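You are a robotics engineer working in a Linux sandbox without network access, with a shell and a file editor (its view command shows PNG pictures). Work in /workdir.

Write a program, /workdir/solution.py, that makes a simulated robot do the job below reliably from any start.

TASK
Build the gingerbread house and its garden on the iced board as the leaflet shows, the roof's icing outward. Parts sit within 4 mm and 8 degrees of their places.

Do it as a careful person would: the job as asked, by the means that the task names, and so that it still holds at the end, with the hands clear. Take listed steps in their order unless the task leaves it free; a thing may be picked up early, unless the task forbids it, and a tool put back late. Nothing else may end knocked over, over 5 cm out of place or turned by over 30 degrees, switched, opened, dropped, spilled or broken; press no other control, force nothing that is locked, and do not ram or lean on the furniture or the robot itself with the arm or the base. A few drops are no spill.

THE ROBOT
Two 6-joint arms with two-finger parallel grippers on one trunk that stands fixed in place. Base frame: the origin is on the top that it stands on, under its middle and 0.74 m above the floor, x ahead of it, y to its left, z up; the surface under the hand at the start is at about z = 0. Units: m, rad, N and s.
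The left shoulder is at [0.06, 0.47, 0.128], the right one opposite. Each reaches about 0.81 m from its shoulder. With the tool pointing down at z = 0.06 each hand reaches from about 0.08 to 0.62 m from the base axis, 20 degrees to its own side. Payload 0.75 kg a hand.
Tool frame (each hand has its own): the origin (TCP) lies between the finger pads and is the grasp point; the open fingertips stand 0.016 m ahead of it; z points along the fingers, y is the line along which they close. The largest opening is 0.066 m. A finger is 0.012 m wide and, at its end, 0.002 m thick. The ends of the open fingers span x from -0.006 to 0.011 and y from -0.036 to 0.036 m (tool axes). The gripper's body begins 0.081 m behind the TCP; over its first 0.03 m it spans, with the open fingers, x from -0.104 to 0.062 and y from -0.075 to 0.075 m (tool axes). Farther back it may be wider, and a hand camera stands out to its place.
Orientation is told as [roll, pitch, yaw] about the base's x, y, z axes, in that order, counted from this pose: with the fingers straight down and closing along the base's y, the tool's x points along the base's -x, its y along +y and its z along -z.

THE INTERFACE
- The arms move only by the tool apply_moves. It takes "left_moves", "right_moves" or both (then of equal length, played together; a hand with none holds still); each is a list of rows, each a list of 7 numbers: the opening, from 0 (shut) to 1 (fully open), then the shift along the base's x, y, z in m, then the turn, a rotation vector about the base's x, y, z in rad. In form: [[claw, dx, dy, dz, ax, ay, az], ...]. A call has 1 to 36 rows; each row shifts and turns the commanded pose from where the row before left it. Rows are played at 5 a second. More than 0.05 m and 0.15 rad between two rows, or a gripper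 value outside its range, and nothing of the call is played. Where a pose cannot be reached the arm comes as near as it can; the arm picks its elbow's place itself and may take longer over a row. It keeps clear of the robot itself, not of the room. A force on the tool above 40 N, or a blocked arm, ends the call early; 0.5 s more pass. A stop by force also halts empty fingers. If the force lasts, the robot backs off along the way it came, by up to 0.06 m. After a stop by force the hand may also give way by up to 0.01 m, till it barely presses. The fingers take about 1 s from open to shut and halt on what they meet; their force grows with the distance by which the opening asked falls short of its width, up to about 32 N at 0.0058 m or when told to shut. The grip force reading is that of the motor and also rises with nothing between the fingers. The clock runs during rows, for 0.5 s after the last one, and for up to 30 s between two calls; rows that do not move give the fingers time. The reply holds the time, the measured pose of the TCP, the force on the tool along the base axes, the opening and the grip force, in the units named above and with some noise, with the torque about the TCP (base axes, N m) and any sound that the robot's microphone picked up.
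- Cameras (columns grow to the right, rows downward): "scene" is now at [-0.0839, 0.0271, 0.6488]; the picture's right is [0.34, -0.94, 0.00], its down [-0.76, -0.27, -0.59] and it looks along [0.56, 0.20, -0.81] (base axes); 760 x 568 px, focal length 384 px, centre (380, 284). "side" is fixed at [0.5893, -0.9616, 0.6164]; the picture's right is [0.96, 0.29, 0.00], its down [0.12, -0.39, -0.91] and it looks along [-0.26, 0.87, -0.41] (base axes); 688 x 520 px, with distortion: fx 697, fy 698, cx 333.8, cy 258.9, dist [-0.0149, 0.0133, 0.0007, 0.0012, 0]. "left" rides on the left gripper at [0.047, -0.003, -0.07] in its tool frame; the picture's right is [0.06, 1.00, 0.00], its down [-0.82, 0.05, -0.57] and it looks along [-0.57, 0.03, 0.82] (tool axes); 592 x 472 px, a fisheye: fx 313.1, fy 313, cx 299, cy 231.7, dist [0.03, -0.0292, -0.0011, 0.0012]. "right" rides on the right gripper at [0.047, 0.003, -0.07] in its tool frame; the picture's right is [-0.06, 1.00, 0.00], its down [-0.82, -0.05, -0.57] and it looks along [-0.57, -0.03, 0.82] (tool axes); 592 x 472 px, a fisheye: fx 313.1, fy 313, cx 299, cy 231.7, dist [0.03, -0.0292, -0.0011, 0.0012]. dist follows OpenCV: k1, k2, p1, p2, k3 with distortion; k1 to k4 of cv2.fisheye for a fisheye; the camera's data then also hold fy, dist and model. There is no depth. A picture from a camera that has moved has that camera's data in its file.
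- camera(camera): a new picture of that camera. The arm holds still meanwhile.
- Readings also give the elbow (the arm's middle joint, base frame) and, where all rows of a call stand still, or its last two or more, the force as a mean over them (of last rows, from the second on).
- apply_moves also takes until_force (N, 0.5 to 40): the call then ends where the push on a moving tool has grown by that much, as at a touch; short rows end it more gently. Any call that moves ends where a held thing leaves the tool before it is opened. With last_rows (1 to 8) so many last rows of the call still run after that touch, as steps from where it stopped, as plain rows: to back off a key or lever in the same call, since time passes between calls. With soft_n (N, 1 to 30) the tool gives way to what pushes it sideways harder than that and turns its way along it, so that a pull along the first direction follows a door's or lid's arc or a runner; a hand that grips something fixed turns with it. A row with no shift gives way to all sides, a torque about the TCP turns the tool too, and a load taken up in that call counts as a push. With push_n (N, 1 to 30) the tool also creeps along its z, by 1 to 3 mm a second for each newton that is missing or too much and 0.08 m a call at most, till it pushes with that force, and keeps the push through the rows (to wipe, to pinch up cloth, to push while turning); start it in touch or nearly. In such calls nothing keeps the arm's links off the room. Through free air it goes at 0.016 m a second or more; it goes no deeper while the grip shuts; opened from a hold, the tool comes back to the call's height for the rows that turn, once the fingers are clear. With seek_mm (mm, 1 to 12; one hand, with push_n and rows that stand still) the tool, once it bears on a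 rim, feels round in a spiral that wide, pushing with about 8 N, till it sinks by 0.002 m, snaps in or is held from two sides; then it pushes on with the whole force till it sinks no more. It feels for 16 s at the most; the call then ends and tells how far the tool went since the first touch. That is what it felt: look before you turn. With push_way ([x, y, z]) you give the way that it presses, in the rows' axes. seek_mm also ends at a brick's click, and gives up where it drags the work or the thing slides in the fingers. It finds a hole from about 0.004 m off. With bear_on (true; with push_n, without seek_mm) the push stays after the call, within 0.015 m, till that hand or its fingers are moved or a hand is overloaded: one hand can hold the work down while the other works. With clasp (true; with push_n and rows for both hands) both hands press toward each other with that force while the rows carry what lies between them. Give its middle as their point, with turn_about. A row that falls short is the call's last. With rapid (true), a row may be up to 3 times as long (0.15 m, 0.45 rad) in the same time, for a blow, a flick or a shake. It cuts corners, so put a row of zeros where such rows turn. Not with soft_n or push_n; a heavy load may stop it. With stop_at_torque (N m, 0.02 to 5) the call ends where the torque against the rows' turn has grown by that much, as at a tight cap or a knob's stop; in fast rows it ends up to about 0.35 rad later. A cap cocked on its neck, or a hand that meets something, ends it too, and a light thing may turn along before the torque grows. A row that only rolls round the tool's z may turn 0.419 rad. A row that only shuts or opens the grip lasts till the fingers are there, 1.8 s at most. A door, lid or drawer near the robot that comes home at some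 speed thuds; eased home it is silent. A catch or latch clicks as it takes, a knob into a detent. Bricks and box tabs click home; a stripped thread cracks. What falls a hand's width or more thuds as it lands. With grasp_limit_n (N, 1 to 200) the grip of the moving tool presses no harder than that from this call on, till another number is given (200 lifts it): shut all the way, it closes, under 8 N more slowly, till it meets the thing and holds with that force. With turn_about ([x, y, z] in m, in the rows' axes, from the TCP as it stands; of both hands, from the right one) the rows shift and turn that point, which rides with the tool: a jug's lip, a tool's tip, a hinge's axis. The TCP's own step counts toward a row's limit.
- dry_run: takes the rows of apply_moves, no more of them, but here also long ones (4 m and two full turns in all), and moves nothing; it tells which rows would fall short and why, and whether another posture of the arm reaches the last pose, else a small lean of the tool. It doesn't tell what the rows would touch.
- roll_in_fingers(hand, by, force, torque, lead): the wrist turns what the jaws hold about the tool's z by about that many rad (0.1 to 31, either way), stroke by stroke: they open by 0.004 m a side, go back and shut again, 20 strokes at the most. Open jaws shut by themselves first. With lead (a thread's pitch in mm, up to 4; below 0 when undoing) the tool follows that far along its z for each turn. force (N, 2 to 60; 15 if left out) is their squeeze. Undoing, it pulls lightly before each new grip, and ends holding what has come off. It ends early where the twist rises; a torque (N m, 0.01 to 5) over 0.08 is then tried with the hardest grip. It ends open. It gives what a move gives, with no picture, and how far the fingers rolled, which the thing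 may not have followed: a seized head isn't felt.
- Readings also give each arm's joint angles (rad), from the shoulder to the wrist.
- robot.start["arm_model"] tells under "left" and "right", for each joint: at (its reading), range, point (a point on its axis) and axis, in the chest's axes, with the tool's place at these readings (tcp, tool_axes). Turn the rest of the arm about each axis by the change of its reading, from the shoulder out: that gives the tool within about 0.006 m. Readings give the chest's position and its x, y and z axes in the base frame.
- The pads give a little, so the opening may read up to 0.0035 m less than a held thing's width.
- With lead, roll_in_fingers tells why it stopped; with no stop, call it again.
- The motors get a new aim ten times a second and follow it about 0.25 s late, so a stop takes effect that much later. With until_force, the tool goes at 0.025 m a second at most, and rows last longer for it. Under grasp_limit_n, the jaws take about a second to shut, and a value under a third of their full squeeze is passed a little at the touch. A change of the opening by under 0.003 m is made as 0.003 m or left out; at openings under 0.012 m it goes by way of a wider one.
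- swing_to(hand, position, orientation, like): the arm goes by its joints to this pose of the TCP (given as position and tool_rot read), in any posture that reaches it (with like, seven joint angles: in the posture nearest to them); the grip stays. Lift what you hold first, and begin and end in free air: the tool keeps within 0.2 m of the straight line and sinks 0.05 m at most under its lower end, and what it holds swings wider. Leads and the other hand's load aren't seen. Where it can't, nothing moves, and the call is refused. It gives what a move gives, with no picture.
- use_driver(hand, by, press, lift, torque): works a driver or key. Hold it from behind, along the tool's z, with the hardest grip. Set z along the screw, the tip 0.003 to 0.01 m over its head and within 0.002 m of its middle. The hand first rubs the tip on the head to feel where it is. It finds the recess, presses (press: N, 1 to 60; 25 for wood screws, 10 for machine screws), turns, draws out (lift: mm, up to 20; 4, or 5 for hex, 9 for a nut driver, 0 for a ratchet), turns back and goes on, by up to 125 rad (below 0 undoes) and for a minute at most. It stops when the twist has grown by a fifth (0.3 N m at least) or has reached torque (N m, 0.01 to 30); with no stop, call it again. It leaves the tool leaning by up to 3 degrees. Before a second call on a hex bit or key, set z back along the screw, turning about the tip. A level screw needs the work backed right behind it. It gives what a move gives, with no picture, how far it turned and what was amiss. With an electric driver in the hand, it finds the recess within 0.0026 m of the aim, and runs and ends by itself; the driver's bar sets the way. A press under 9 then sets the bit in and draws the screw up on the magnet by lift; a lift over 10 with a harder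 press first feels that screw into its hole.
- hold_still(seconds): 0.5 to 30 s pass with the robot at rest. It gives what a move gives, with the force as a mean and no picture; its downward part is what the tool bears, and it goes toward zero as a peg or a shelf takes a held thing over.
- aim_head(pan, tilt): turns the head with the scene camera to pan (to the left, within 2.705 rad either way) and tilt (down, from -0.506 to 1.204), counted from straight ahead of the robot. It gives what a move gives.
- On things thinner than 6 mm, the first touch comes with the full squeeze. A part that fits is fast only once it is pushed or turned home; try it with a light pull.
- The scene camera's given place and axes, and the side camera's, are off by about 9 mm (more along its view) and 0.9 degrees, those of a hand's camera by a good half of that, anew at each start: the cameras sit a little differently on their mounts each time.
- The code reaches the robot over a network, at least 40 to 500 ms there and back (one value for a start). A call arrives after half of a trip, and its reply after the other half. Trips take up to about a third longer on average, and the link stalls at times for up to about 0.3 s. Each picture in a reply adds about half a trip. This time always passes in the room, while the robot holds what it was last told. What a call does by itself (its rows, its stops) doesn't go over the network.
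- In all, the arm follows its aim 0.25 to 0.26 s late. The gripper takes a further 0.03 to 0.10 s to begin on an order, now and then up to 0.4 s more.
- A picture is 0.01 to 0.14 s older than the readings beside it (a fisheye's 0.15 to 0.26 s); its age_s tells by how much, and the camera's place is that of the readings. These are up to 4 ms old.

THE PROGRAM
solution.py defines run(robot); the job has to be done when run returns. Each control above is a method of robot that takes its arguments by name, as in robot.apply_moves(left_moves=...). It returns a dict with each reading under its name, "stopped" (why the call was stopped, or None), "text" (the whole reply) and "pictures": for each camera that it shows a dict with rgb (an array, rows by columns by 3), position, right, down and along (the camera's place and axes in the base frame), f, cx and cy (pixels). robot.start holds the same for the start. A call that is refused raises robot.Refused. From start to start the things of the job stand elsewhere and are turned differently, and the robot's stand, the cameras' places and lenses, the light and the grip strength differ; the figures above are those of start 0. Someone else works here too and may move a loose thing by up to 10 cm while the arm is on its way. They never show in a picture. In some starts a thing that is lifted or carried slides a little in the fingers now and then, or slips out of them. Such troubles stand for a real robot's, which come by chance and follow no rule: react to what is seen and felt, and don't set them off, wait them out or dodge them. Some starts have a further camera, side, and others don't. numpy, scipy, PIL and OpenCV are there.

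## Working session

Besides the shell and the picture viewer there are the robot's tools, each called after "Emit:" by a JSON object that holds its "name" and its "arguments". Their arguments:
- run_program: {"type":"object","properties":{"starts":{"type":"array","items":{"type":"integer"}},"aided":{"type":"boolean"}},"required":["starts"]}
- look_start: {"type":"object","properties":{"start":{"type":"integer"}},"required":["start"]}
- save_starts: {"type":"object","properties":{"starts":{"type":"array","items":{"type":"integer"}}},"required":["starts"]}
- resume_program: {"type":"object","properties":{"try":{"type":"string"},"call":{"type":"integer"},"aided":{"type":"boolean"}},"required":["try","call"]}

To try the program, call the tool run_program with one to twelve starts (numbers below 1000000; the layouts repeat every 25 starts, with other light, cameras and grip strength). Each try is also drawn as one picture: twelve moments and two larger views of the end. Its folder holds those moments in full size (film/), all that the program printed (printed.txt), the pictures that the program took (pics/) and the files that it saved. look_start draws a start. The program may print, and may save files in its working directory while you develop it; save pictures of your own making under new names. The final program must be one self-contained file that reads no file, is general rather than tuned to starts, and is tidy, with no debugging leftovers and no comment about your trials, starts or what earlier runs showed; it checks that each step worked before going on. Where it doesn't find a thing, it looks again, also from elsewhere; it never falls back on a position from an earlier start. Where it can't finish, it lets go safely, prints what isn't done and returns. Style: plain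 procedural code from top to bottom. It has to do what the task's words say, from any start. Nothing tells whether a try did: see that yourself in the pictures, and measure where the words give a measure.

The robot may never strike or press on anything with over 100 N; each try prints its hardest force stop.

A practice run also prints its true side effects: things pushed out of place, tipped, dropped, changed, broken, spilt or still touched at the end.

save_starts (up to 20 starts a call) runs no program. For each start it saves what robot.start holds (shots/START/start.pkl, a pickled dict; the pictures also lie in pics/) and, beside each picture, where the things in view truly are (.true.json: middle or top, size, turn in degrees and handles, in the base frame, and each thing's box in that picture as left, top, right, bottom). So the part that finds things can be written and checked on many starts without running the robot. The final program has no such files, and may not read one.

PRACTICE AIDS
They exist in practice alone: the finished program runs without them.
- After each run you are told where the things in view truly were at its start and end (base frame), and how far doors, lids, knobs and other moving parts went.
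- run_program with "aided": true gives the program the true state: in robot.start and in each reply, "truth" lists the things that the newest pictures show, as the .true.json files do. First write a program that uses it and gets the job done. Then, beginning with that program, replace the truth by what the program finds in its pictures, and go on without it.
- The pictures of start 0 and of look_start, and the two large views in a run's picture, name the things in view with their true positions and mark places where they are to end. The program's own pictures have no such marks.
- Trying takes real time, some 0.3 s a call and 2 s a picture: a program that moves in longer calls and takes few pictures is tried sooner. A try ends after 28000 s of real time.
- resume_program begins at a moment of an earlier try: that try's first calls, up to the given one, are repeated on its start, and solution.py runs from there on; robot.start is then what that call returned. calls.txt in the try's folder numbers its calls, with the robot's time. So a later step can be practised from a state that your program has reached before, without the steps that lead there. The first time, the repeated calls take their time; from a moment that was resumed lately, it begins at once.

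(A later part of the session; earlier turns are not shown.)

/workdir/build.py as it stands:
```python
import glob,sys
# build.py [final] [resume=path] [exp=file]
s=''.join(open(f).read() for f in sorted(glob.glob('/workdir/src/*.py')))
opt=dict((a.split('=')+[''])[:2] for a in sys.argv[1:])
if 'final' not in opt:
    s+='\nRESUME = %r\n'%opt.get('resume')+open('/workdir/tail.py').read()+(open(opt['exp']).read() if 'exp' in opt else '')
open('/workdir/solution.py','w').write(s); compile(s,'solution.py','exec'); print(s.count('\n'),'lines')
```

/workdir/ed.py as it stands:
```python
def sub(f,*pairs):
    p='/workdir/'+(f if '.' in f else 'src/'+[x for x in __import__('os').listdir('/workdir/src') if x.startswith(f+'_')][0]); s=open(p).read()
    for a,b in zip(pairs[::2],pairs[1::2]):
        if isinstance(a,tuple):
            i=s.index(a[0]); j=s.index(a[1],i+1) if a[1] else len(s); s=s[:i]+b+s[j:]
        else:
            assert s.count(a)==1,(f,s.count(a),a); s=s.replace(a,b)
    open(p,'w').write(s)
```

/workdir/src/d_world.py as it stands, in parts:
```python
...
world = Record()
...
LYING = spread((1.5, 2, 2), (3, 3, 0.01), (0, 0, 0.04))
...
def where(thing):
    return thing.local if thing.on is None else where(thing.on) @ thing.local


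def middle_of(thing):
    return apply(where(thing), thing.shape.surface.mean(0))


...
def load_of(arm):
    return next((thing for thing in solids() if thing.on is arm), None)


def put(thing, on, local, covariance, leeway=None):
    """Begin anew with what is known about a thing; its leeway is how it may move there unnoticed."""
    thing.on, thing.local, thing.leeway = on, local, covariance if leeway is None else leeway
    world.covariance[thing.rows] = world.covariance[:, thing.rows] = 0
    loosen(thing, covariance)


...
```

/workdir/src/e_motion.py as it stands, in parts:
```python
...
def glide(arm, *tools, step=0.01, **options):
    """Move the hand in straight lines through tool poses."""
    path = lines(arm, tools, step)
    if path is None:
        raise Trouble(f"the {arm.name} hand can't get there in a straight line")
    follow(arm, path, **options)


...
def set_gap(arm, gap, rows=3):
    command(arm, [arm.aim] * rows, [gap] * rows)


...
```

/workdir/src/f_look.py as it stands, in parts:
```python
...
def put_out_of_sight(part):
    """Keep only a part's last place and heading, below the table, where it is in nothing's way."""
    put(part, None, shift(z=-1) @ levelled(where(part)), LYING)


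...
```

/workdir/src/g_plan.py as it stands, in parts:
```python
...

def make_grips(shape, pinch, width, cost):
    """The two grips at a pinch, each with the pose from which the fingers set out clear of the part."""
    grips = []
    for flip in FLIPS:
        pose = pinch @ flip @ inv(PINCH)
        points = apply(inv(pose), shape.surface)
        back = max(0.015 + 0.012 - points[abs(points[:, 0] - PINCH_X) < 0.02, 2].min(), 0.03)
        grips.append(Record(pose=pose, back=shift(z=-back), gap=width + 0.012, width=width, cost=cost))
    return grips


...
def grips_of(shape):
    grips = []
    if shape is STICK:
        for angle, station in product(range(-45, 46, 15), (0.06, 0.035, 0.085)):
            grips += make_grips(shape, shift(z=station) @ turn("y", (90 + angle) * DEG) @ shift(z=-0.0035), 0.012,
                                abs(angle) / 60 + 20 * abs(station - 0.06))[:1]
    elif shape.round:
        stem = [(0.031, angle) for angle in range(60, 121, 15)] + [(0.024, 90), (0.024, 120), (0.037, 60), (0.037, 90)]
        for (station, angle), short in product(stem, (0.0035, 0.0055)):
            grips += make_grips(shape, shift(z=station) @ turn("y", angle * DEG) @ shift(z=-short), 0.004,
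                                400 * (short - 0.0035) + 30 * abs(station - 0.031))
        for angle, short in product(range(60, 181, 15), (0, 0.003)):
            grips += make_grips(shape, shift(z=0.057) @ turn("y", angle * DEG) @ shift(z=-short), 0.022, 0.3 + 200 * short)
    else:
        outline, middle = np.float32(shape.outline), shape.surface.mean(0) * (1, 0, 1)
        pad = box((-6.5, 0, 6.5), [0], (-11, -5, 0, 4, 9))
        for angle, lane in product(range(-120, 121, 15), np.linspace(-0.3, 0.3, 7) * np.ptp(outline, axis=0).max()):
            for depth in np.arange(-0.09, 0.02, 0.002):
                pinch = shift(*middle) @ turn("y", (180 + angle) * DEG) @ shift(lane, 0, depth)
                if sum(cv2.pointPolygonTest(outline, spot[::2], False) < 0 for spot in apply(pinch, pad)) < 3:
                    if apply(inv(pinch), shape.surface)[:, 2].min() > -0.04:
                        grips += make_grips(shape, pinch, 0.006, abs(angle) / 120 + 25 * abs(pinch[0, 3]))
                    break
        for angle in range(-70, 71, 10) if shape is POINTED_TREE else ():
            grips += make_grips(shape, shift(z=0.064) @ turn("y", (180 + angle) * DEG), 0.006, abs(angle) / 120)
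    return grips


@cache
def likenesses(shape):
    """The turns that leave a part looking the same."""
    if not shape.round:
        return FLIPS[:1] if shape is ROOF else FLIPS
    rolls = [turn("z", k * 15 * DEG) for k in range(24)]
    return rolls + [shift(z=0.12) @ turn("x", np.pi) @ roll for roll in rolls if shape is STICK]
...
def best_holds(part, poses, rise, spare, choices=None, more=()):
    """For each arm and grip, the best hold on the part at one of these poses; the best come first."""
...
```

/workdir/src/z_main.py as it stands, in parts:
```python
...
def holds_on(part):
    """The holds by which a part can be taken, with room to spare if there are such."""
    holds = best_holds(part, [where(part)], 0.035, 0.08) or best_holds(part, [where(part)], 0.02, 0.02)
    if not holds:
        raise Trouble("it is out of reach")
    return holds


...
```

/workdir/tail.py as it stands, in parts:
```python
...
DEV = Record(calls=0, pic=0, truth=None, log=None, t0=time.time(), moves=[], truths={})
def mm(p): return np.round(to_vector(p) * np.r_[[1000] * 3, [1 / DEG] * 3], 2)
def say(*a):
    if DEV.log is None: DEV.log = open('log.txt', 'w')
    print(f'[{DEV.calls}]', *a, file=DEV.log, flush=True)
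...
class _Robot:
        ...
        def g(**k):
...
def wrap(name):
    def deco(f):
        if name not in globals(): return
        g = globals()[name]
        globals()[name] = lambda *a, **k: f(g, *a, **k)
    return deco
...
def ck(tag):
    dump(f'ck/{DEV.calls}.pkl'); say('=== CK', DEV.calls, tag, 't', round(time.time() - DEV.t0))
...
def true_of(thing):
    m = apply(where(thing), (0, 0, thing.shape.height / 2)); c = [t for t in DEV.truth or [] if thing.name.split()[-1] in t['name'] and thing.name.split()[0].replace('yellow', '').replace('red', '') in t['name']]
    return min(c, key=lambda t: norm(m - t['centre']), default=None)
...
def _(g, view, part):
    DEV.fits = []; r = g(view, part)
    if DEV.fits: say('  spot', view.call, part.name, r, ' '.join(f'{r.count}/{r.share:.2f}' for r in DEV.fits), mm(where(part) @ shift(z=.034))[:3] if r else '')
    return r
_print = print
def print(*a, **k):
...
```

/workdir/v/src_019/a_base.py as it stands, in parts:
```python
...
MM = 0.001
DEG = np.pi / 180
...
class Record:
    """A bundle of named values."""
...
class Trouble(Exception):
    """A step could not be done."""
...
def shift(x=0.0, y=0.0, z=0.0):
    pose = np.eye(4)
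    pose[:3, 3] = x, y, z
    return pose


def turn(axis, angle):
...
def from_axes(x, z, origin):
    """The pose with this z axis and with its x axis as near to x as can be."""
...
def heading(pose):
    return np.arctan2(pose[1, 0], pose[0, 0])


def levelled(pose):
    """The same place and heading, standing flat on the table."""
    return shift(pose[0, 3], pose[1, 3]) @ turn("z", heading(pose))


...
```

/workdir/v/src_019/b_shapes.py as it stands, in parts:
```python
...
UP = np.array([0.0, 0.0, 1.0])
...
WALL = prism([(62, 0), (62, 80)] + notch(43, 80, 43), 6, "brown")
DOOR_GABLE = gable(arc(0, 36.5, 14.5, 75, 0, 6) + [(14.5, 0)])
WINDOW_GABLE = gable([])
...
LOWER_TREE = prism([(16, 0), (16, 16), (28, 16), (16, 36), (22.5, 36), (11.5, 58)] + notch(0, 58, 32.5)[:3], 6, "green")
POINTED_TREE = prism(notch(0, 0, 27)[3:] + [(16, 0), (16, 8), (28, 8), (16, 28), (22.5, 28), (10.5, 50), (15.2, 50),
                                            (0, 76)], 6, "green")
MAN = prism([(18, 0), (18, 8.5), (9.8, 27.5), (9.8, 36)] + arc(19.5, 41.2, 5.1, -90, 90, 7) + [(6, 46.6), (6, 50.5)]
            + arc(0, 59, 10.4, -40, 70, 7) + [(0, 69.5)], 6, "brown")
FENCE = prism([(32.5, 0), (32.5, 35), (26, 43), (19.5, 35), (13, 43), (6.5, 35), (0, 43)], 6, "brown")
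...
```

```bash
cd /workdir && python3 - <<'EOF'
from ed import sub
sub('f','put(part, None, shift(z=-1) @ levelled(where(part)), LYING)','put(part, None, shift(*middle_of(part)[:2], -1) @ turn("z", heading(where(part))), LYING)')
sub('g','''            grips += make_grips(shape, shift(z=0.064) @ turn("y", (180 + angle) * DEG), 0.006, abs(angle) / 120)
    return grips
''','''            grips += make_grips(shape, shift(z=0.064) @ turn("y", (180 + angle) * DEG), 0.006, abs(angle) / 120)
    return grips


def rim_grips(shape):
    """The grips across the rims of a plate that lies on its face."""
    x, z, across, width, play = np.multiply(RIMS[shape], (MM, MM, DEG, MM, MM))
    pinch = shift(x, 0, z) @ turn("y", across) @ from_axes(UP, (0, -1, 0), (0, 0.0065, 0))
    return [Record(**{**vars(grip), "gap": width + play}) for grip in make_grips(shape, pinch, width, 0.0)]
''',
'''

def make_grips(''','''
# Where a plate has two rims to grip: x and z in mm, their direction in degrees, their distance, and the play around.
RIMS = {LOWER_TREE: (0, 8, 0, 32, 12), POINTED_TREE: (0, 2, 0, 32, 12), MAN: (0, 4, 0, 36, 12), FENCE: (0, 21.5, 90, 43, 12),
        DOOR_GABLE: (37.25, 15, 0, 45.5, 12), WINDOW_GABLE: (53.35, 15, 0, 13.3, 4), WALL: (54.35, 65, 0, 15.3, 4)}


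def make_grips(''')
sub('z','''    if not holds:
        raise Trouble("it is out of reach")
''','''    if not holds and part.shape in RIMS:
        holds = best_holds(part, [where(part)], 0.035, 0.02, product(world.arms, rim_grips(part.shape)))
    if not holds:
        raise Trouble("it is out of reach")
''')
EOF
cat > exp6.py <<'EOF'
_lift=lift; _take=take; _build=build
def build():
    rng=np.random.default_rng(int(world.robot.start['left_position'][0]*1e4))
    DEV.todo={int(k):float(rng.choice([.03,.05,.075,.075,.09])) for k in [rng.integers(2),rng.integers(2,4),rng.integers(6,11),rng.integers(11,15)]}
    say('DROPS',DEV.todo); _build()
def lift(arm):
    part=load_of(arm); k=world.parts.index(part) if part else -1
    if k in getattr(DEV,'todo',{}):
        h=DEV.todo.pop(k); glide(arm,shift(z=h)@where(arm),step=.008); set_gap(arm,part.grip.gap+.004,4); set_gap(arm,0,3)
        say('DROP',part.name,h); return
    _lift(arm)
EOF
cat >> tail.py <<'EOF'
EOF
python3 - <<'EOF'
from ed import sub
sub('tail.py',"""    if DEV.fits: say('  spot', view.call, part.name, r, ' '.join(f'{r.count}/{r.share:.2f}' for r in DEV.fits), mm(where(part) @ shift(z=.034))[:3] if r else '')
    return r
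""","""    if DEV.fits: say('  spot', view.call, part.name, not part.lost, ' '.join(f'{r.count}/{r.share:.2f}' for r in DEV.fits), mm(where(part) @ shift(z=.034))[:3])
@wrap('spot_fallen')
def _(g, view, part, spot):
    g(view, part, spot); t = true_of(part); say('FALLEN', view.call, part.name, not part.lost, mm(where(part) @ shift(z=part.shape.height / 2)), t and (t['centre'], t['tilt']))
@wrap('find_again')
def _(g, part):
    ck(f'find_again {part.name} on {part.on and part.on.name}'); g(part)
""")
EOF
python3 build.py exp=exp6.py; ./lg 023_start1205 255 269 200 | grep CK
```

```text
2263 lines
[255] === CK 255 take candy stick left grip [-3 0 33.2 0 60 0 ] cost 2.3 t 898
[269] === CK 269 set_down candy stick left q [-1.1 0 1.9 0.5 1.2 -1.4] t 930
```

Emit:
{"name": "run_program", "arguments": {"starts": [1205,346,649,138,244,447], "aided": true}}

```text
start 1205: the program ran to its end; ended at 1396 s after 603 calls; force stops 0; side effects: none; picture: runs/027_start1205/film.png
truly, at the start (base frame, m): iced house board middle [0.303, 0.161, 0.008], turned -86.0 degrees; gingerbread side wall middle [0.236, 0.464, 0.048], turned -93.0 degrees; gingerbread roof panel middle [0.316, 0.46, 0.05], turned -93.0 degrees; gingerbread door gable middle [0.396, 0.457, 0.07], turned -93.0 degrees; lower tree half middle [0.291, -0.119, 0.042], turned -68.0 degrees; pointed tree half middle [0.332, -0.102, 0.051], turned -68.0 degrees; gingerbread side wall middle [0.276, 0.462, 0.048], turned -93.0 degrees; gingerbread roof panel middle [0.356, 0.458, 0.05], turned -93.0 degrees; gingerbread window gable middle [0.436, 0.455, 0.07], turned -93.0 degrees; lower tree half middle [0.323, -0.197, 0.042], turned -68.0 degrees; pointed tree half middle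 [0.365, -0.18, 0.051], turned -68.0 degrees; gingerbread man middle [0.248, -0.135, 0.047], turned -68.0 degrees; gingerbread fence middle [0.279, -0.209, 0.034], turned -68.0 degrees; lollipop middle [0.457, -0.188, 0.009], turned 12.0 degrees; lollipop middle [0.437, 0.042, 0.009], turned 144.0 degrees; striped candy stick middle [0.219, -0.195, 0.03], turned -68.0 degrees
truly, at the end (base frame, m): iced house board middle [0.303, 0.16, 0.008], turned -86.0 degrees; gingerbread side wall middle [0.333, 0.205, 0.048], turned 4.0 degrees; gingerbread roof panel middle [0.322, 0.46, 0.05], turned -93.0 degrees; gingerbread door gable middle [0.395, 0.457, 0.07], turned -93.0 degrees; lower tree half middle [0.315, 0.268, 0.037], turned -84.0 degrees; pointed tree half middle [0.316, 0.268, 0.054], turned -175.0 degrees; gingerbread side wall middle [0.297, 0.462, 0.05], turned -93.0 degrees; gingerbread roof panel middle [0.355, 0.458, 0.05], turned -93.0 degrees; gingerbread window gable middle [0.435, 0.455, 0.07], turned -93.0 degrees; lower tree half middle [0.33, 0.056, 0.037], turned 95.0 degrees; pointed tree half middle [0.33, 0.055, 0.054], turned 5.0 degrees; gingerbread man middle [0.225, 0.212, 0.043], turned -86.0 degrees; gingerbread fence middle [0.234, 0.098, 0.03], turned 94.0 degrees; lollipop middle [0.223, 0.27, 0.043], turned -85.0 degrees; lollipop middle [0.241, 0.034, 0.043], turned -85.0 degrees; striped candy stick middle [0.217, -0.195, 0.03], turned -67.0 degrees
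side wall: it slipped out of the fingers
side wall: it isn't where it was
side wall: it is out of reach
side wall: it is out of reach
side wall: it is out of reach
side wall: it is out of reach
side wall: it is out of reach
side wall: it is out of reach
side wall: it is out of reach
side wall: it is out of reach
lower tree half: it slipped out of the fingers
yellow lollipop: it slipped out of the fingers
yellow lollipop: the fingers didn't get around it
side wall: it is out of reach
side wall: it is out of reach
side wall: it is out of reach
side wall: it is out of reach
side wall: it is out of reach
side wall: it is out of reach
side wall: it is out of reach
side wall: it is out of reach
side wall: it is out of reach
side wall: it is out of reach
Not done: side wall, door gable, window gable, roof panel, roof panel, candy stick
calls 603 real 1720 cpu 204 sim 1395.7

start 346: the program ran to its end; ended at 2155 s after 1022 calls; force stops 0; side effects: none; picture: runs/027_start346/film.png
truly, at the start (base frame, m): iced house board middle [0.283, 0.221, 0.008], turned -90.0 degrees; gingerbread side wall middle [0.214, 0.465, 0.048], turned -92.0 degrees; gingerbread roof panel middle [0.294, 0.463, 0.05], turned -92.0 degrees; gingerbread door gable middle [0.374, 0.46, 0.07], turned -92.0 degrees; lower tree half middle [0.316, -0.034, 0.042], turned -86.0 degrees; pointed tree half middle [0.361, -0.031, 0.051], turned -86.0 degrees; gingerbread side wall middle [0.254, 0.464, 0.048], turned -92.0 degrees; gingerbread roof panel middle [0.334, 0.461, 0.05], turned -92.0 degrees; gingerbread window gable middle [0.414, 0.459, 0.07], turned -92.0 degrees; lower tree half middle [0.322, -0.118, 0.042], turned -86.0 degrees; pointed tree half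 middle [0.367, -0.115, 0.051], turned -86.0 degrees; gingerbread man middle [0.271, -0.035, 0.047], turned -86.0 degrees; gingerbread fence middle [0.276, -0.115, 0.034], turned -86.0 degrees; lollipop middle [0.16, -0.07, 0.009], turned 168.0 degrees; lollipop middle [0.456, 0.162, 0.009], turned -78.0 degrees; striped candy stick middle [0.224, -0.082, 0.03], turned -86.0 degrees
truly, at the end (base frame, m): iced house board middle [0.283, 0.221, 0.008], turned -90.0 degrees; gingerbread side wall middle [0.316, 0.263, 0.048], turned 179.0 degrees; gingerbread roof panel middle [0.316, 0.253, 0.114], turned 180.0 degrees; gingerbread door gable middle [0.272, 0.22, 0.078], turned 89.0 degrees; lower tree half middle [0.303, 0.327, 0.037], turned -90.0 degrees; pointed tree half middle [0.303, 0.327, 0.054], turned 180.0 degrees; gingerbread side wall middle [0.315, 0.177, 0.048], turned -1.0 degrees; gingerbread roof panel middle [0.315, 0.187, 0.114], turned 0.0 degrees; gingerbread window gable middle [0.358, 0.22, 0.078], turned -90.0 degrees; lower tree half middle [0.303, 0.114, 0.037], turned 90.0 degrees; pointed tree half middle [0.302, 0.113, 0.054], turned 180.0 degrees; gingerbread man middle [0.209, 0.278, 0.043], turned 90.0 degrees; gingerbread fence middle [0.208, 0.162, 0.03], turned 89.0 degrees; lollipop middle [0.211, 0.337, 0.043], turned 140.0 degrees; lollipop middle [0.21, 0.099, 0.043], turned -115.0 degrees; striped candy stick middle [0.275, -0.075, 0.026], turned -108.0 degrees
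side wall: it slipped out of the fingers
door gable: it slipped out of the fingers
door gable: the rack can't be found
door gable: the rack can't be found
door gable: the rack can't be found
window gable: it isn't where it was
window gable: the rack can't be found
window gable: the rack can't be found
fence: the fingers didn't get around it
fence: it slipped out of the fingers
door gable: the rack can't be found
door gable: the rack can't be found
door gable: it isn't where it was
roof panel: it isn't where it was
candy stick: it slipped out of the fingers
candy stick: the fingers didn't get around it
candy stick: the fingers didn't get around it
candy stick: the fingers didn't get around it
candy stick: the fingers didn't get around it
candy stick: the fingers didn't get around it
candy stick: the fingers didn't get around it
candy stick: the fingers didn't get around it
candy stick: the fingers didn't get around it
candy stick: the fingers didn't get around it
Not done: candy stick
calls 1022 real 3108 cpu 393 sim 2155.3

start 649: the program ran to its end; ended at 1929 s after 845 calls; force stops 0; side effects: none; picture: runs/027_start649/film.png
truly, at the start (base frame, m): iced house board middle [0.266, 0.199, 0.008], turned -87.0 degrees; gingerbread side wall middle [0.21, 0.44, 0.048], turned -73.0 degrees; gingerbread roof panel middle [0.287, 0.464, 0.05], turned -73.0 degrees; gingerbread door gable middle [0.363, 0.488, 0.07], turned -73.0 degrees; lower tree half middle [0.298, -0.039, 0.042], turned -102.0 degrees; pointed tree half middle [0.342, -0.048, 0.051], turned -102.0 degrees; gingerbread side wall middle [0.249, 0.452, 0.048], turned -73.0 degrees; gingerbread roof panel middle [0.325, 0.476, 0.05], turned -73.0 degrees; gingerbread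 window gable middle [0.401, 0.5, 0.07], turned -73.0 degrees; lower tree half middle [0.28, -0.121, 0.042], turned -102.0 degrees; pointed tree half middle [0.325, -0.13, 0.051], turned -102.0 degrees; gingerbread man middle [0.254, -0.028, 0.047], turned -102.0 degrees; gingerbread fence middle [0.238, -0.106, 0.034], turned -102.0 degrees; lollipop middle [0.434, 0.095, 0.009], turned 171.0 degrees; lollipop middle [0.126, 0.031, 0.009], turned -4.0 degrees; striped candy stick middle [0.196, -0.06, 0.03], turned -102.0 degrees
truly, at the end (base frame, m): iced house board middle [0.266, 0.199, 0.008], turned -87.0 degrees; gingerbread side wall middle [0.296, 0.244, 0.048], turned -177.0 degrees; gingerbread roof panel middle [0.297, 0.234, 0.115], turned -177.0 degrees; gingerbread door gable middle [0.258, 0.198, 0.078], turned 96.0 degrees; lower tree half middle [0.281, 0.306, 0.037], turned -87.0 degrees; pointed tree half middle [0.281, 0.307, 0.054], turned -177.0 degrees; gingerbread side wall middle [0.303, 0.158, 0.047], turned 3.0 degrees; gingerbread roof panel middle [0.301, 0.167, 0.115], turned 3.0 degrees; gingerbread window gable middle [0.342, 0.203, 0.078], turned 93.0 degrees; lower tree half middle [0.292, 0.093, 0.037], turned 93.0 degrees; pointed tree half middle [0.292, 0.093, 0.054], turned 3.0 degrees; gingerbread man middle [0.263, 0.038, 0.011], turned 93.0 degrees; gingerbread fence middle [0.194, 0.138, 0.03], turned 93.0 degrees; lollipop middle [0.188, 0.311, 0.043], turned -49.0 degrees; lollipop middle [0.2, 0.074, 0.043], turned -118.0 degrees; striped candy stick middle [0.301, 0.201, 0.149], turned -177.0 degrees
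side wall: it slipped out of the fingers
window gable: it slipped out of the fingers
candy stick: it slipped out of the fingers
lower tree half: the fingers didn't get around it
gingerbread man: the fingers didn't get around it
gingerbread man: it slipped out of the fingers
gingerbread man: it is out of reach
gingerbread man: it is out of reach
gingerbread man: it is out of reach
gingerbread man: it is out of reach
gingerbread man: it is out of reach
gingerbread man: it is out of reach
gingerbread man: it is out of reach
gingerbread man: it is out of reach
side wall: it sits wrongly under other parts
side wall: it sits wrongly under other parts
gingerbread man: it is out of reach
gingerbread man: it is out of reach
gingerbread man: it is out of reach
gingerbread man: it is out of reach
gingerbread man: it is out of reach
gingerbread man: it is out of reach
gingerbread man: it is out of reach
gingerbread man: it is out of reach
gingerbread man: it is out of reach
gingerbread man: it is out of reach
Not done: gingerbread man
calls 845 real 2788 cpu 277 sim 1928.9

start 138: the program ran to its end; ended at 1515 s after 714 calls; force stops 0; side effects: none; picture: runs/027_start138/film.png
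truly, at the start (base frame, m): iced house board middle [0.173, 0.163, 0.008], turned 93.0 degrees; gingerbread side wall middle [0.201, 0.424, 0.048], turned -91.0 degrees; gingerbread roof panel middle [0.281, 0.422, 0.05], turned -91.0 degrees; gingerbread door gable middle [0.361, 0.42, 0.07], turned -91.0 degrees; lower tree half middle [0.257, -0.1, 0.042], turned -80.0 degrees; pointed tree half middle [0.302, -0.092, 0.051], turned -80.0 degrees; gingerbread side wall middle [0.241, 0.423, 0.048], turned -91.0 degrees; gingerbread roof panel middle [0.321, 0.421, 0.05], turned -91.0 degrees; gingerbread window gable middle [0.401, 0.419, 0.07], turned -91.0 degrees; lower tree half middle [0.272, -0.183, 0.042], turned -80.0 degrees; pointed tree half middle [0.317, -0.175, 0.051], turned -80.0 degrees; gingerbread man middle [0.213, -0.106, 0.047], turned -80.0 degrees; gingerbread fence middle [0.227, -0.185, 0.034], turned -80.0 degrees; lollipop middle [0.398, 0.017, 0.009], turned 111.0 degrees; lollipop middle [0.324, 0.071, 0.009], turned -176.0 degrees; striped candy stick middle [0.171, -0.158, 0.03], turned -80.0 degrees
truly, at the end (base frame, m): iced house board middle [0.173, 0.163, 0.008], turned 93.0 degrees; gingerbread side wall middle [0.144, 0.119, 0.048], turned 4.0 degrees; gingerbread roof panel middle [0.142, 0.128, 0.114], turned 4.0 degrees; gingerbread door gable middle [0.184, 0.164, 0.078], turned 94.0 degrees; lower tree half middle [0.159, 0.055, 0.037], turned -87.0 degrees; pointed tree half middle [0.158, 0.055, 0.054], turned 3.0 degrees; gingerbread side wall middle [0.138, 0.204, 0.048], turned -176.0 degrees; gingerbread roof panel middle [0.139, 0.195, 0.114], turned -176.0 degrees; gingerbread window gable middle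 [0.098, 0.159, 0.078], turned 93.0 degrees; lower tree half middle [0.148, 0.269, 0.037], turned -87.0 degrees; pointed tree half middle [0.147, 0.268, 0.054], turned -177.0 degrees; gingerbread man middle [0.251, 0.109, 0.043], turned 93.0 degrees; gingerbread fence middle [0.245, 0.224, 0.03], turned -87.0 degrees; lollipop middle [0.251, 0.051, 0.043], turned -144.0 degrees; lollipop middle [0.238, 0.288, 0.043], turned -179.0 degrees; striped candy stick middle [0.141, 0.161, 0.149], turned 4.0 degrees
side wall: it slipped out of the fingers
door gable: it slipped out of the fingers
pointed tree half: it slipped out of the fingers
red lollipop: it slipped out of the fingers
The house and its garden are built.
calls 714 real 2046 cpu 195 sim 1514.5

start 244: the program ran to its end; ended at 7636 s after 3964 calls; force stops 1, the hardest at 47 N; side effects: gb wall0 broken; gb gable1 broken; gb fence broken; picture: runs/027_start244/film.png
truly, at the start (base frame, m): iced house board middle [0.359, 0.143, 0.008], turned -88.0 degrees; gingerbread side wall middle [0.209, 0.466, 0.048], turned -101.0 degrees; gingerbread roof panel middle [0.288, 0.45, 0.05], turned -101.0 degrees; gingerbread door gable middle [0.366, 0.435, 0.07], turned -101.0 degrees; lower tree half middle [0.322, -0.104, 0.042], turned -101.0 degrees; pointed tree half middle [0.366, -0.112, 0.051], turned -101.0 degrees; gingerbread side wall middle [0.249, 0.458, 0.048], turned -101.0 degrees; gingerbread roof panel middle [0.327, 0.443, 0.05], turned -101.0 degrees; gingerbread window gable middle [0.406, 0.428, 0.07], turned -101.0 degrees; lower tree half middle [0.306, -0.186, 0.042], turned -101.0 degrees; pointed tree half middle [0.351, -0.195, 0.051], turned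 -101.0 degrees; gingerbread man middle [0.278, -0.094, 0.047], turned -101.0 degrees; gingerbread fence middle [0.263, -0.172, 0.034], turned -101.0 degrees; lollipop middle [0.148, -0.141, 0.009], turned -2.0 degrees; lollipop middle [0.445, -0.203, 0.009], turned 161.0 degrees; striped candy stick middle [0.221, -0.128, 0.03], turned -101.0 degrees
truly, at the end (base frame, m): iced house board middle [0.36, 0.145, 0.008], turned -87.0 degrees; gingerbread side wall middle [0.148, 0.19, 0.002], turned 26.0 degrees; gingerbread roof panel middle [0.379, 0.169, 0.023], turned 174.0 degrees; gingerbread door gable middle [0.442, 0.149, 0.078], turned 84.0 degrees; lower tree half middle [0.376, 0.252, 0.037], turned -88.0 degrees; pointed tree half middle [0.376, 0.252, 0.054], turned -178.0 degrees; gingerbread side wall middle [0.395, 0.105, 0.048], turned -177.0 degrees; gingerbread roof panel middle [0.347, 0.002, 0.021], turned 100.0 degrees; gingerbread window gable middle [0.352, 0.176, 0.018], turned 84.0 degrees; lower tree half middle [0.393, 0.041, 0.037], turned 93.0 degrees; pointed tree half middle [0.475, -0.216, 0.019], turned 83.0 degrees; gingerbread man middle [0.284, 0.199, 0.043], turned -87.0 degrees; gingerbread fence middle [0.271, -0.163, 0.023], turned -103.0 degrees; lollipop middle [0.284, 0.258, 0.043], turned 168.0 degrees; lollipop middle [0.294, 0.02, 0.043], turned -65.0 degrees; striped candy stick middle [0.207, -0.114, 0.03], turned -103.0 degrees
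oof panel: it is out of reach
roof panel: it is out of reach
roof panel: it is out of reach
roof panel: it is out of reach
roof panel: it is out of reach
roof panel: it is out of reach
roof panel: it is out of reach
roof panel: it is out of reach
roof panel: it is out of reach
roof panel: it is out of reach
lower tree half: it slipped out of the fingers
lower tree half: the fingers didn't get around it
lower tree half: the right hand can't get there in a straight line
lower tree half: the right hand can't get there in a straight line
lower tree half: it doesn't go in
lower tree half: it doesn't go in
lower tree half: it doesn't go in
lower tree half: it doesn't go in
lower tree half: it doesn't go in
lower tree half: it doesn't go in
pointed tree half: it isn't where it was
fence: it isn't where it was
fence: the fingers missed it
fence: it is out of reach
fence: it is out of reach
fence: it is out of reach
fence: it is out of reach
fence: it is out of reach
fence: it is out of reach
fence: it is out of reach
fence: it is out of reach
yellow lollipop: it doesn't go in
yellow lollipop: it can't be found
yellow lollipop: it can't be found
yellow lollipop: it can't be found
red lollipop: it slipped out of the fingers
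side wall: it can't be found
side wall: it can't be found
side wall: it can't be found
pointed tree half: it isn't where it was
pointed tree half: it doesn't go in
pointed tree half: it doesn't go in
pointed tree half: it doesn't go in
pointed tree half: it doesn't go in
pointed tree half: it doesn't go in
pointed tree half: it doesn't go in
pointed tree half: it doesn't go in
pointed tree half: it doesn't go in
pointed tree half: it doesn't go in
fence: the fingers didn't get around it
fence: the fingers missed it
fence: the fingers didn't get around it
fence: the fingers didn't get around it
fence: the fingers didn't get around it
fence: the fingers didn't get around it
fence: the fingers didn't get around it
fence: the fingers didn't get around it
fence: the fingers didn't get around it
fence: the right arm was stopped: stopped in row 5 (right hand): the force on the tool passed its limit at 47 N (the readings are from after the stop); the commanded pose is now the measured one
yellow lollipop: it doesn't go in
yellow lollipop: it doesn't go in
yellow lollipop: it doesn't go in
Not done: side wall, door gable, window gable, roof panel, roof panel, candy stick, lower tree half, pointed tree half, fence
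calls 3964 real 11139 cpu 1079 sim 7635.9

start 447: the program ran to its end; ended at 1089 s after 487 calls; force stops 0; side effects: none; picture: runs/027_start447/film.png
truly, at the start (base frame, m): iced house board middle [0.342, 0.205, 0.008], turned 86.0 degrees; gingerbread side wall middle [0.198, 0.446, 0.048], turned -83.0 degrees; gingerbread roof panel middle [0.278, 0.455, 0.05], turned -83.0 degrees; gingerbread door gable middle [0.357, 0.464, 0.07], turned -83.0 degrees; lower tree half middle [0.306, -0.025, 0.042], turned -90.0 degrees; pointed tree half middle [0.351, -0.025, 0.051], turned -90.0 degrees; gingerbread side wall middle [0.238, 0.45, 0.048], turned -83.0 degrees; gingerbread roof panel middle [0.317, 0.46, 0.05], turned -83.0 degrees; gingerbread window gable middle [0.397, 0.469, 0.07], turned -83.0 degrees; lower tree half middle [0.306, -0.109, 0.042], turned -90.0 degrees; pointed tree half middle [0.351, -0.109, 0.051], turned -90.0 degrees; gingerbread man middle [0.26, -0.023, 0.047], turned -90.0 degrees; gingerbread fence middle [0.261, -0.103, 0.034], turned -90.0 degrees; lollipop middle [0.192, 0.066, 0.009], turned 162.0 degrees; lollipop middle [0.341, -0.17, 0.009], turned -82.0 degrees; striped candy stick middle [0.211, -0.067, 0.03], turned -90.0 degrees
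truly, at the end (base frame, m): iced house board middle [0.342, 0.205, 0.008], turned 86.0 degrees; gingerbread side wall middle [0.307, 0.164, 0.048], turned -4.0 degrees; gingerbread roof panel middle [0.284, 0.456, 0.05], turned -83.0 degrees; gingerbread door gable middle [0.357, 0.464, 0.07], turned -83.0 degrees; lower tree half middle [0.315, 0.099, 0.037], turned 87.0 degrees; pointed tree half middle [0.315, 0.098, 0.054], turned 176.0 degrees; gingerbread side wall middle [0.258, 0.452, 0.049], turned -83.0 degrees; gingerbread roof panel middle [0.317, 0.46, 0.05], turned -83.0 degrees; gingerbread window gable middle [0.397, 0.469, 0.07], turned -83.0 degrees; lower tree half middle [0.329, 0.312, 0.037], turned 87.0 degrees; pointed tree half middle [0.328, 0.312, 0.054], turned 176.0 degrees; gingerbread man middle [0.412, 0.141, 0.043], turned -94.0 degrees; gingerbread fence middle [0.42, 0.256, 0.03], turned 86.0 degrees; lollipop middle [0.405, 0.084, 0.043], turned 7.0 degrees; lollipop middle [0.422, 0.321, 0.043], turned -129.0 degrees; striped candy stick middle [0.211, -0.067, 0.03], turned -90.0 degrees
side wall: it slipped out of the fingers
side wall: it is out of reach
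side wall: it is out of reach
side wall: it is out of reach
side wall: it is out of reach
side wall: it is out of reach
side wall: it is out of reach
side wall: it is out of reach
side wall: it is out of reach
side wall: it is out of reach
pointed tree half: it slipped out of the fingers
fence: it slipped out of the fingers
red lollipop: the fingers missed it
side wall: it is out of reach
side wall: it is out of reach
side wall: it is out of reach
side wall: it is out of reach
side wall: it is out of reach
side wall: it is out of reach
side wall: it is out of reach
side wall: it is out of reach
side wall: it is out of reach
side wall: it is out of reach
Not done: side wall, door gable, window gable, roof panel, roof panel, candy stick
calls 487 real 1284 cpu 185 sim 1088.8
```

```bash
cd /workdir; for r in 1205 447 346 649; do echo == $r; grep -E 'DROP |FALLEN|find_again' runs/027_start$r/log.txt | cut -c1-210 | head -30; done
```

```text
== 1205
[90] DROP side wall 0.09
[90] === CK 90 find_again side wall on rack t 285
[120] FALLEN 109 side wall True [297.9 462.4  47.4 -43.5  43.8 -84.7] ([0.297, 0.462, 0.05], 35)
[127] === CK 127 find_again side wall on None t 390
[135] FALLEN 129 side wall True [246.8 446.8  13.9  69.9  67.8  67.8] ([0.297, 0.462, 0.05], 35)
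[150] DROP lower tree half 0.075
[150] === CK 150 find_again lower tree half on tray t 455
[164] FALLEN 160 lower tree half True [ 292.6 -104.6   44.8  -30.3  -12.1  -60.4] ([0.294, -0.105, 0.044], 32)
[468] DROP yellow lollipop 0.075
[468] === CK 468 find_again yellow lollipop on None t 1236
== 447
[84] DROP side wall 0.05
[84] === CK 84 find_again side wall on rack t 240
[100] FALLEN 94 side wall True [212.2 426.2  10.   67.   74.3  74.2] ([0.258, 0.452, 0.049], 34)
[230] DROP pointed tree half 0.03
[231] === CK 231 find_again pointed tree half on tray t 616
[313] DROP fence 0.03
[313] === CK 313 find_again fence on tray t 819
[328] FALLEN 324 fence True [ 245.8 -104.5   34.5   18.2  -19.3  -88.7] ([0.254, -0.102, 0.033], 22)
[432] === CK 432 find_again red lollipop on None t 1116
== 346
[88] DROP side wall 0.09
[88] === CK 88 find_again side wall on rack t 256
[102] FALLEN 98 side wall True [268.1 461.3  46.6 -12.7  12.9 -91.6] ([0.263, 0.462, 0.047], 16)
[148] DROP door gable 0.05
[148] === CK 148 find_again door gable on rack t 413
[168] === CK 168 find_again door gable on rack t 460
[188] === CK 188 find_again door gable on rack t 509
[216] === CK 216 find_again window gable on rack t 581
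[235] === CK 235 find_again window gable on rack t 627
[254] === CK 254 find_again window gable on rack t 675
[509] DROP fence 0.03
[509] === CK 509 find_again fence on tray t 1298
[695] === CK 695 find_again door gable on rack t 2005
[715] === CK 715 find_again door gable on rack t 2073
[734] === CK 734 find_again door gable on rack t 2144
[740] === CK 740 find_again door gable on rack t 2173
[786] === CK 786 find_again roof panel on rack t 2350
[801] FALLEN 795 roof panel True [303.6 460.9  49.5  -7.8   8.1 -92. ] ([0.3, 0.462, 0.05], 10)
[886] DROP candy stick 0.075
[886] === CK 886 find_again candy stick on tray t 2757
[901] FALLEN 897 candy stick True [275.3 -77.6  24.8  88.3 -14.9 -13.8] ([0.274, -0.077, 0.026], 85)
== 649
[86] DROP side wall 0.075
[86] === CK 86 find_again side wall on rack t 279
[100] FALLEN 96 side wall True [224.8 436.2  37.2  55.  -38.7 -63.7] ([0.221, 0.435, 0.038], 63)
[300] DROP window gable 0.075
[300] === CK 300 find_again window gable on rack t 883
[411] DROP candy stick 0.05
[411] === CK 411 find_again candy stick on tray t 1153
[431] FALLEN 421 candy stick True [147.9 -45.   19.2  51.9  71.9  89.3] ([0.149, -0.044, 0.019], 160)
[667] DROP gingerbread man 0.075
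[667] === CK 667 find_again gingerbread man on tray t 1998
[687] FALLEN 678 gingerbread man True [265.4  37.7  10.6  82.7 -52.7 -83. ] ([0.263, 0.038, 0.011], 87)
```

```bash
cd /workdir && ./lg 027_start1205 90 137 150 | grep -v -E 'glide|travel' | head -60; python3 sv.py 027_start1205 3 109 121 124 126 129 >/dev/null 2>&1; cat sv.py | head -30
```

```text
[90] DROP side wall 0.09
[90] PRINT side wall: it slipped out of the fingers
[90] === CK 90 find_again side wall on rack t 285
[92] sight 92l rack NO 281/0.48s-1 281/0.48s-1 280/0.48s-1 279/0.48s-1 
[92] sight 92l side wall NO 13/0.09s-1 13/0.09s-1 13/0.09s-1 41/0.25s-1 eye-5,5,23
[94] sight 94l rack NO 252/0.50s-1 251/0.50s-1 252/0.50s-1 252/0.50s-1 
[94] sight 94l side wall NO 30/0.25s-1 29/0.24s-1 31/0.26s-1 30/0.25s-1 eye-10,12,19
[96] sight 96l rack NO 399/0.51s-1 404/0.51s-1 402/0.51s-1 401/0.51s-1 
[96] sight 96l side wall NO 7/0.04s-1 38/0.22s-1 8/0.05s-1 40/0.24s-1 eye-1,8,28
[98] sight 98l rack NO 323/0.48s-1 323/0.48s-1 323/0.48s-1 323/0.48s-1 
[98] sight 98l side wall NO 5/0.04s-1 4/0.03s-1 4/0.03s-1 4/0.03s-1 eye2,4,23
[100] fingers 100l 193/0.98 [-3.1 -1.2 -6 0.4 0.3 -0.2]
[100] discover 100l rack True 559/0.63 133/0.14 164/0.18 97/0.12 [328.6 460.6 0 0 0 -92.2]
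[101] sight 101l rack ok 549/0.61s0 549/0.61s0 549/0.61s0 549/0.61s0 [0 0 0.1 0 0 0 ] 
[101] sight 101l side wall NO 6/0.04s-1 6/0.04s-1 6/0.04s-1 5/0.03s-1 eye6,9,33
[103] sight 103l rack NO 362/0.51s-1 363/0.51s-1 363/0.51s-1 363/0.51s-1 
[103] sight 103l side wall NO 36/0.22s-1 37/0.22s-1 37/0.22s-1 36/0.22s-1 eye0,8,24
[105] sight 105l rack NO 370/0.51s-1 371/0.52s-1 371/0.52s-1 371/0.52s-1 
[105] sight 105l side wall NO 31/0.22s-1 31/0.22s-1 31/0.22s-1 30/0.21s-1 eye-8,9,22
[107] sight 107l rack NO 277/0.50s-1 277/0.50s-1 278/0.50s-1 278/0.50s-1 
[107] sight 107l side wall NO 26/0.18s-1 24/0.17s-1 24/0.17s-1 25/0.17s-1 eye-1,-4,24
[111] sight 111l side wall NO 60/0.33s-1 60/0.33s-1 61/0.34s-1 64/0.38s-1 eye-8,-13,19
[113] sight 113l side wall NO 71/0.51s-1 70/0.51s-1 73/0.53s-1 72/0.51s-1 eye-9,-15,12
[115] sight 115l side wall ok 70/0.61s8 69/0.60s8 70/0.61s8 70/0.61s43 [0.1 -0.6 0 1.6 1 1.8] eye0,-16,11
[118] sight 118l side wall NO 58/0.36s-1 57/0.32s-1 57/0.32s-1 56/0.32s-1 eye17,-13,15
[120] sight 120l side wall NO 73/0.40s-1 73/0.39s-1 73/0.40s-1 68/0.38s-1 eye0,-16,20
[120] FALLEN 109 side wall True [297.9 462.4 47.4 -43.5 43.8 -84.7] ([0.297, 0.462, 0.05], 35)
[120] === CK 120 take side wall left grip [54.4 6.5 65 69.3 69.3 -69.3] cost 5.1 t 370
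[121] sight 121l side wall NO 72/0.39s-1 72/0.39s-1 72/0.39s-1 71/0.40s-1 eye0,16,20
[123] sight 123l side wall NO 67/0.39s-1 73/0.37s-1 72/0.36s-1 70/0.41s-1 eye-6,14,16
[125] sight 125l side wall NO 60/0.41s-1 60/0.43s-1 59/0.42s-1 54/0.41s-1 eye-19,11,13
[127] sight 127l side wall NO 60/0.46s-1 66/0.51s-1 67/0.52s-1 66/0.52s-1 eye-3,12,24
[127] PRINT side wall: it isn't where it was
[127] === CK 127 find_again side wall on None t 390
[131] sight 131l side wall ok 73/0.38s-1 73/0.41s-1 74/0.40s-1 72/0.67s12 [-1 -11.3 -2.4 -13.5 -0.2 -1.2] eye-1,13,-5
[133] sight 133l side wall NO 75/0.44s-1 76/0.45s-1 76/0.45s-1 70/0.47s-1 eye-13,10,-1
[135] sight 135l side wall ok 86/0.57s-1 85/0.93s7 [-3.3 -3.5 0.9 -0.6 -0.1 1.3] eye-21,20,-4
[135] FALLEN 129 side wall True [246.8 446.8 13.9 69.9 67.8 67.8] ([0.297, 0.462, 0.05], 35)
[135] PRINT side wall: it is out of reach
[135] PRINT side wall: it is out of reach
[135] PRINT side wall: it is out of reach
[135] PRINT side wall: it is out of reach
[135] PRINT side wall: it is out of reach
[135] PRINT side wall: it is out of reach
[135] PRINT side wall: it is out of reach
[135] PRINT side wall: it is out of reach
[135] === CK 135 take lower tree half left grip [-4 0 32.5 -173.9 0 46.6] cost 0.9 t 425
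[137] sight 137l tray ok 467/0.84s9 [-3.1 2.3 -1.4 0.2 0.5 0.1] 
[137] sight 137l lower tree half ok 63/0.90s4 [0.2 -0.2 0.2 -0.1 0.1 0 ] eye4,3,18
# sv.py run k cols call[:thing[,thing]][@size] ...   overlays of fits, cropped around the first thing
from dv import *
n=sys.argv[1]; cols=int(sys.argv[2]); ims=[]
for a in sys.argv[3:]:
    a,_,size=a.partition('@'); c,_,names=a.partition(':'); v=load(n,int(c)); fs=[]
    things=[(load_of(world.arms[0]) or load_of(world.arms[1])) if x=='h' else world.board if x=='b' else world.tray if x=='t' else world.rack if x=='r' else world.parts[int(x)] for x in names.split(',') if x]
    for t in things:
        DEV.fits=[]; sight(v,t); fs.append(max(DEV.fits,key=lambda e:e.count*e.share))
    if size:
        m=pixels(v,apply(where(things[0]),things[0].shape.surface)); m=(m.min(0)+m.max(0))/2; r=int(size)/2; m=np.clip(m,r,(592-r,472-r))
        crop=(m[0]-r,m[1]-r,m[0]+r,m[1]+r); ims.append(draw(v,fs,400/int(size),crop))
    else: ims.append(draw(v,fs,1))
tile(ims,cols)
```

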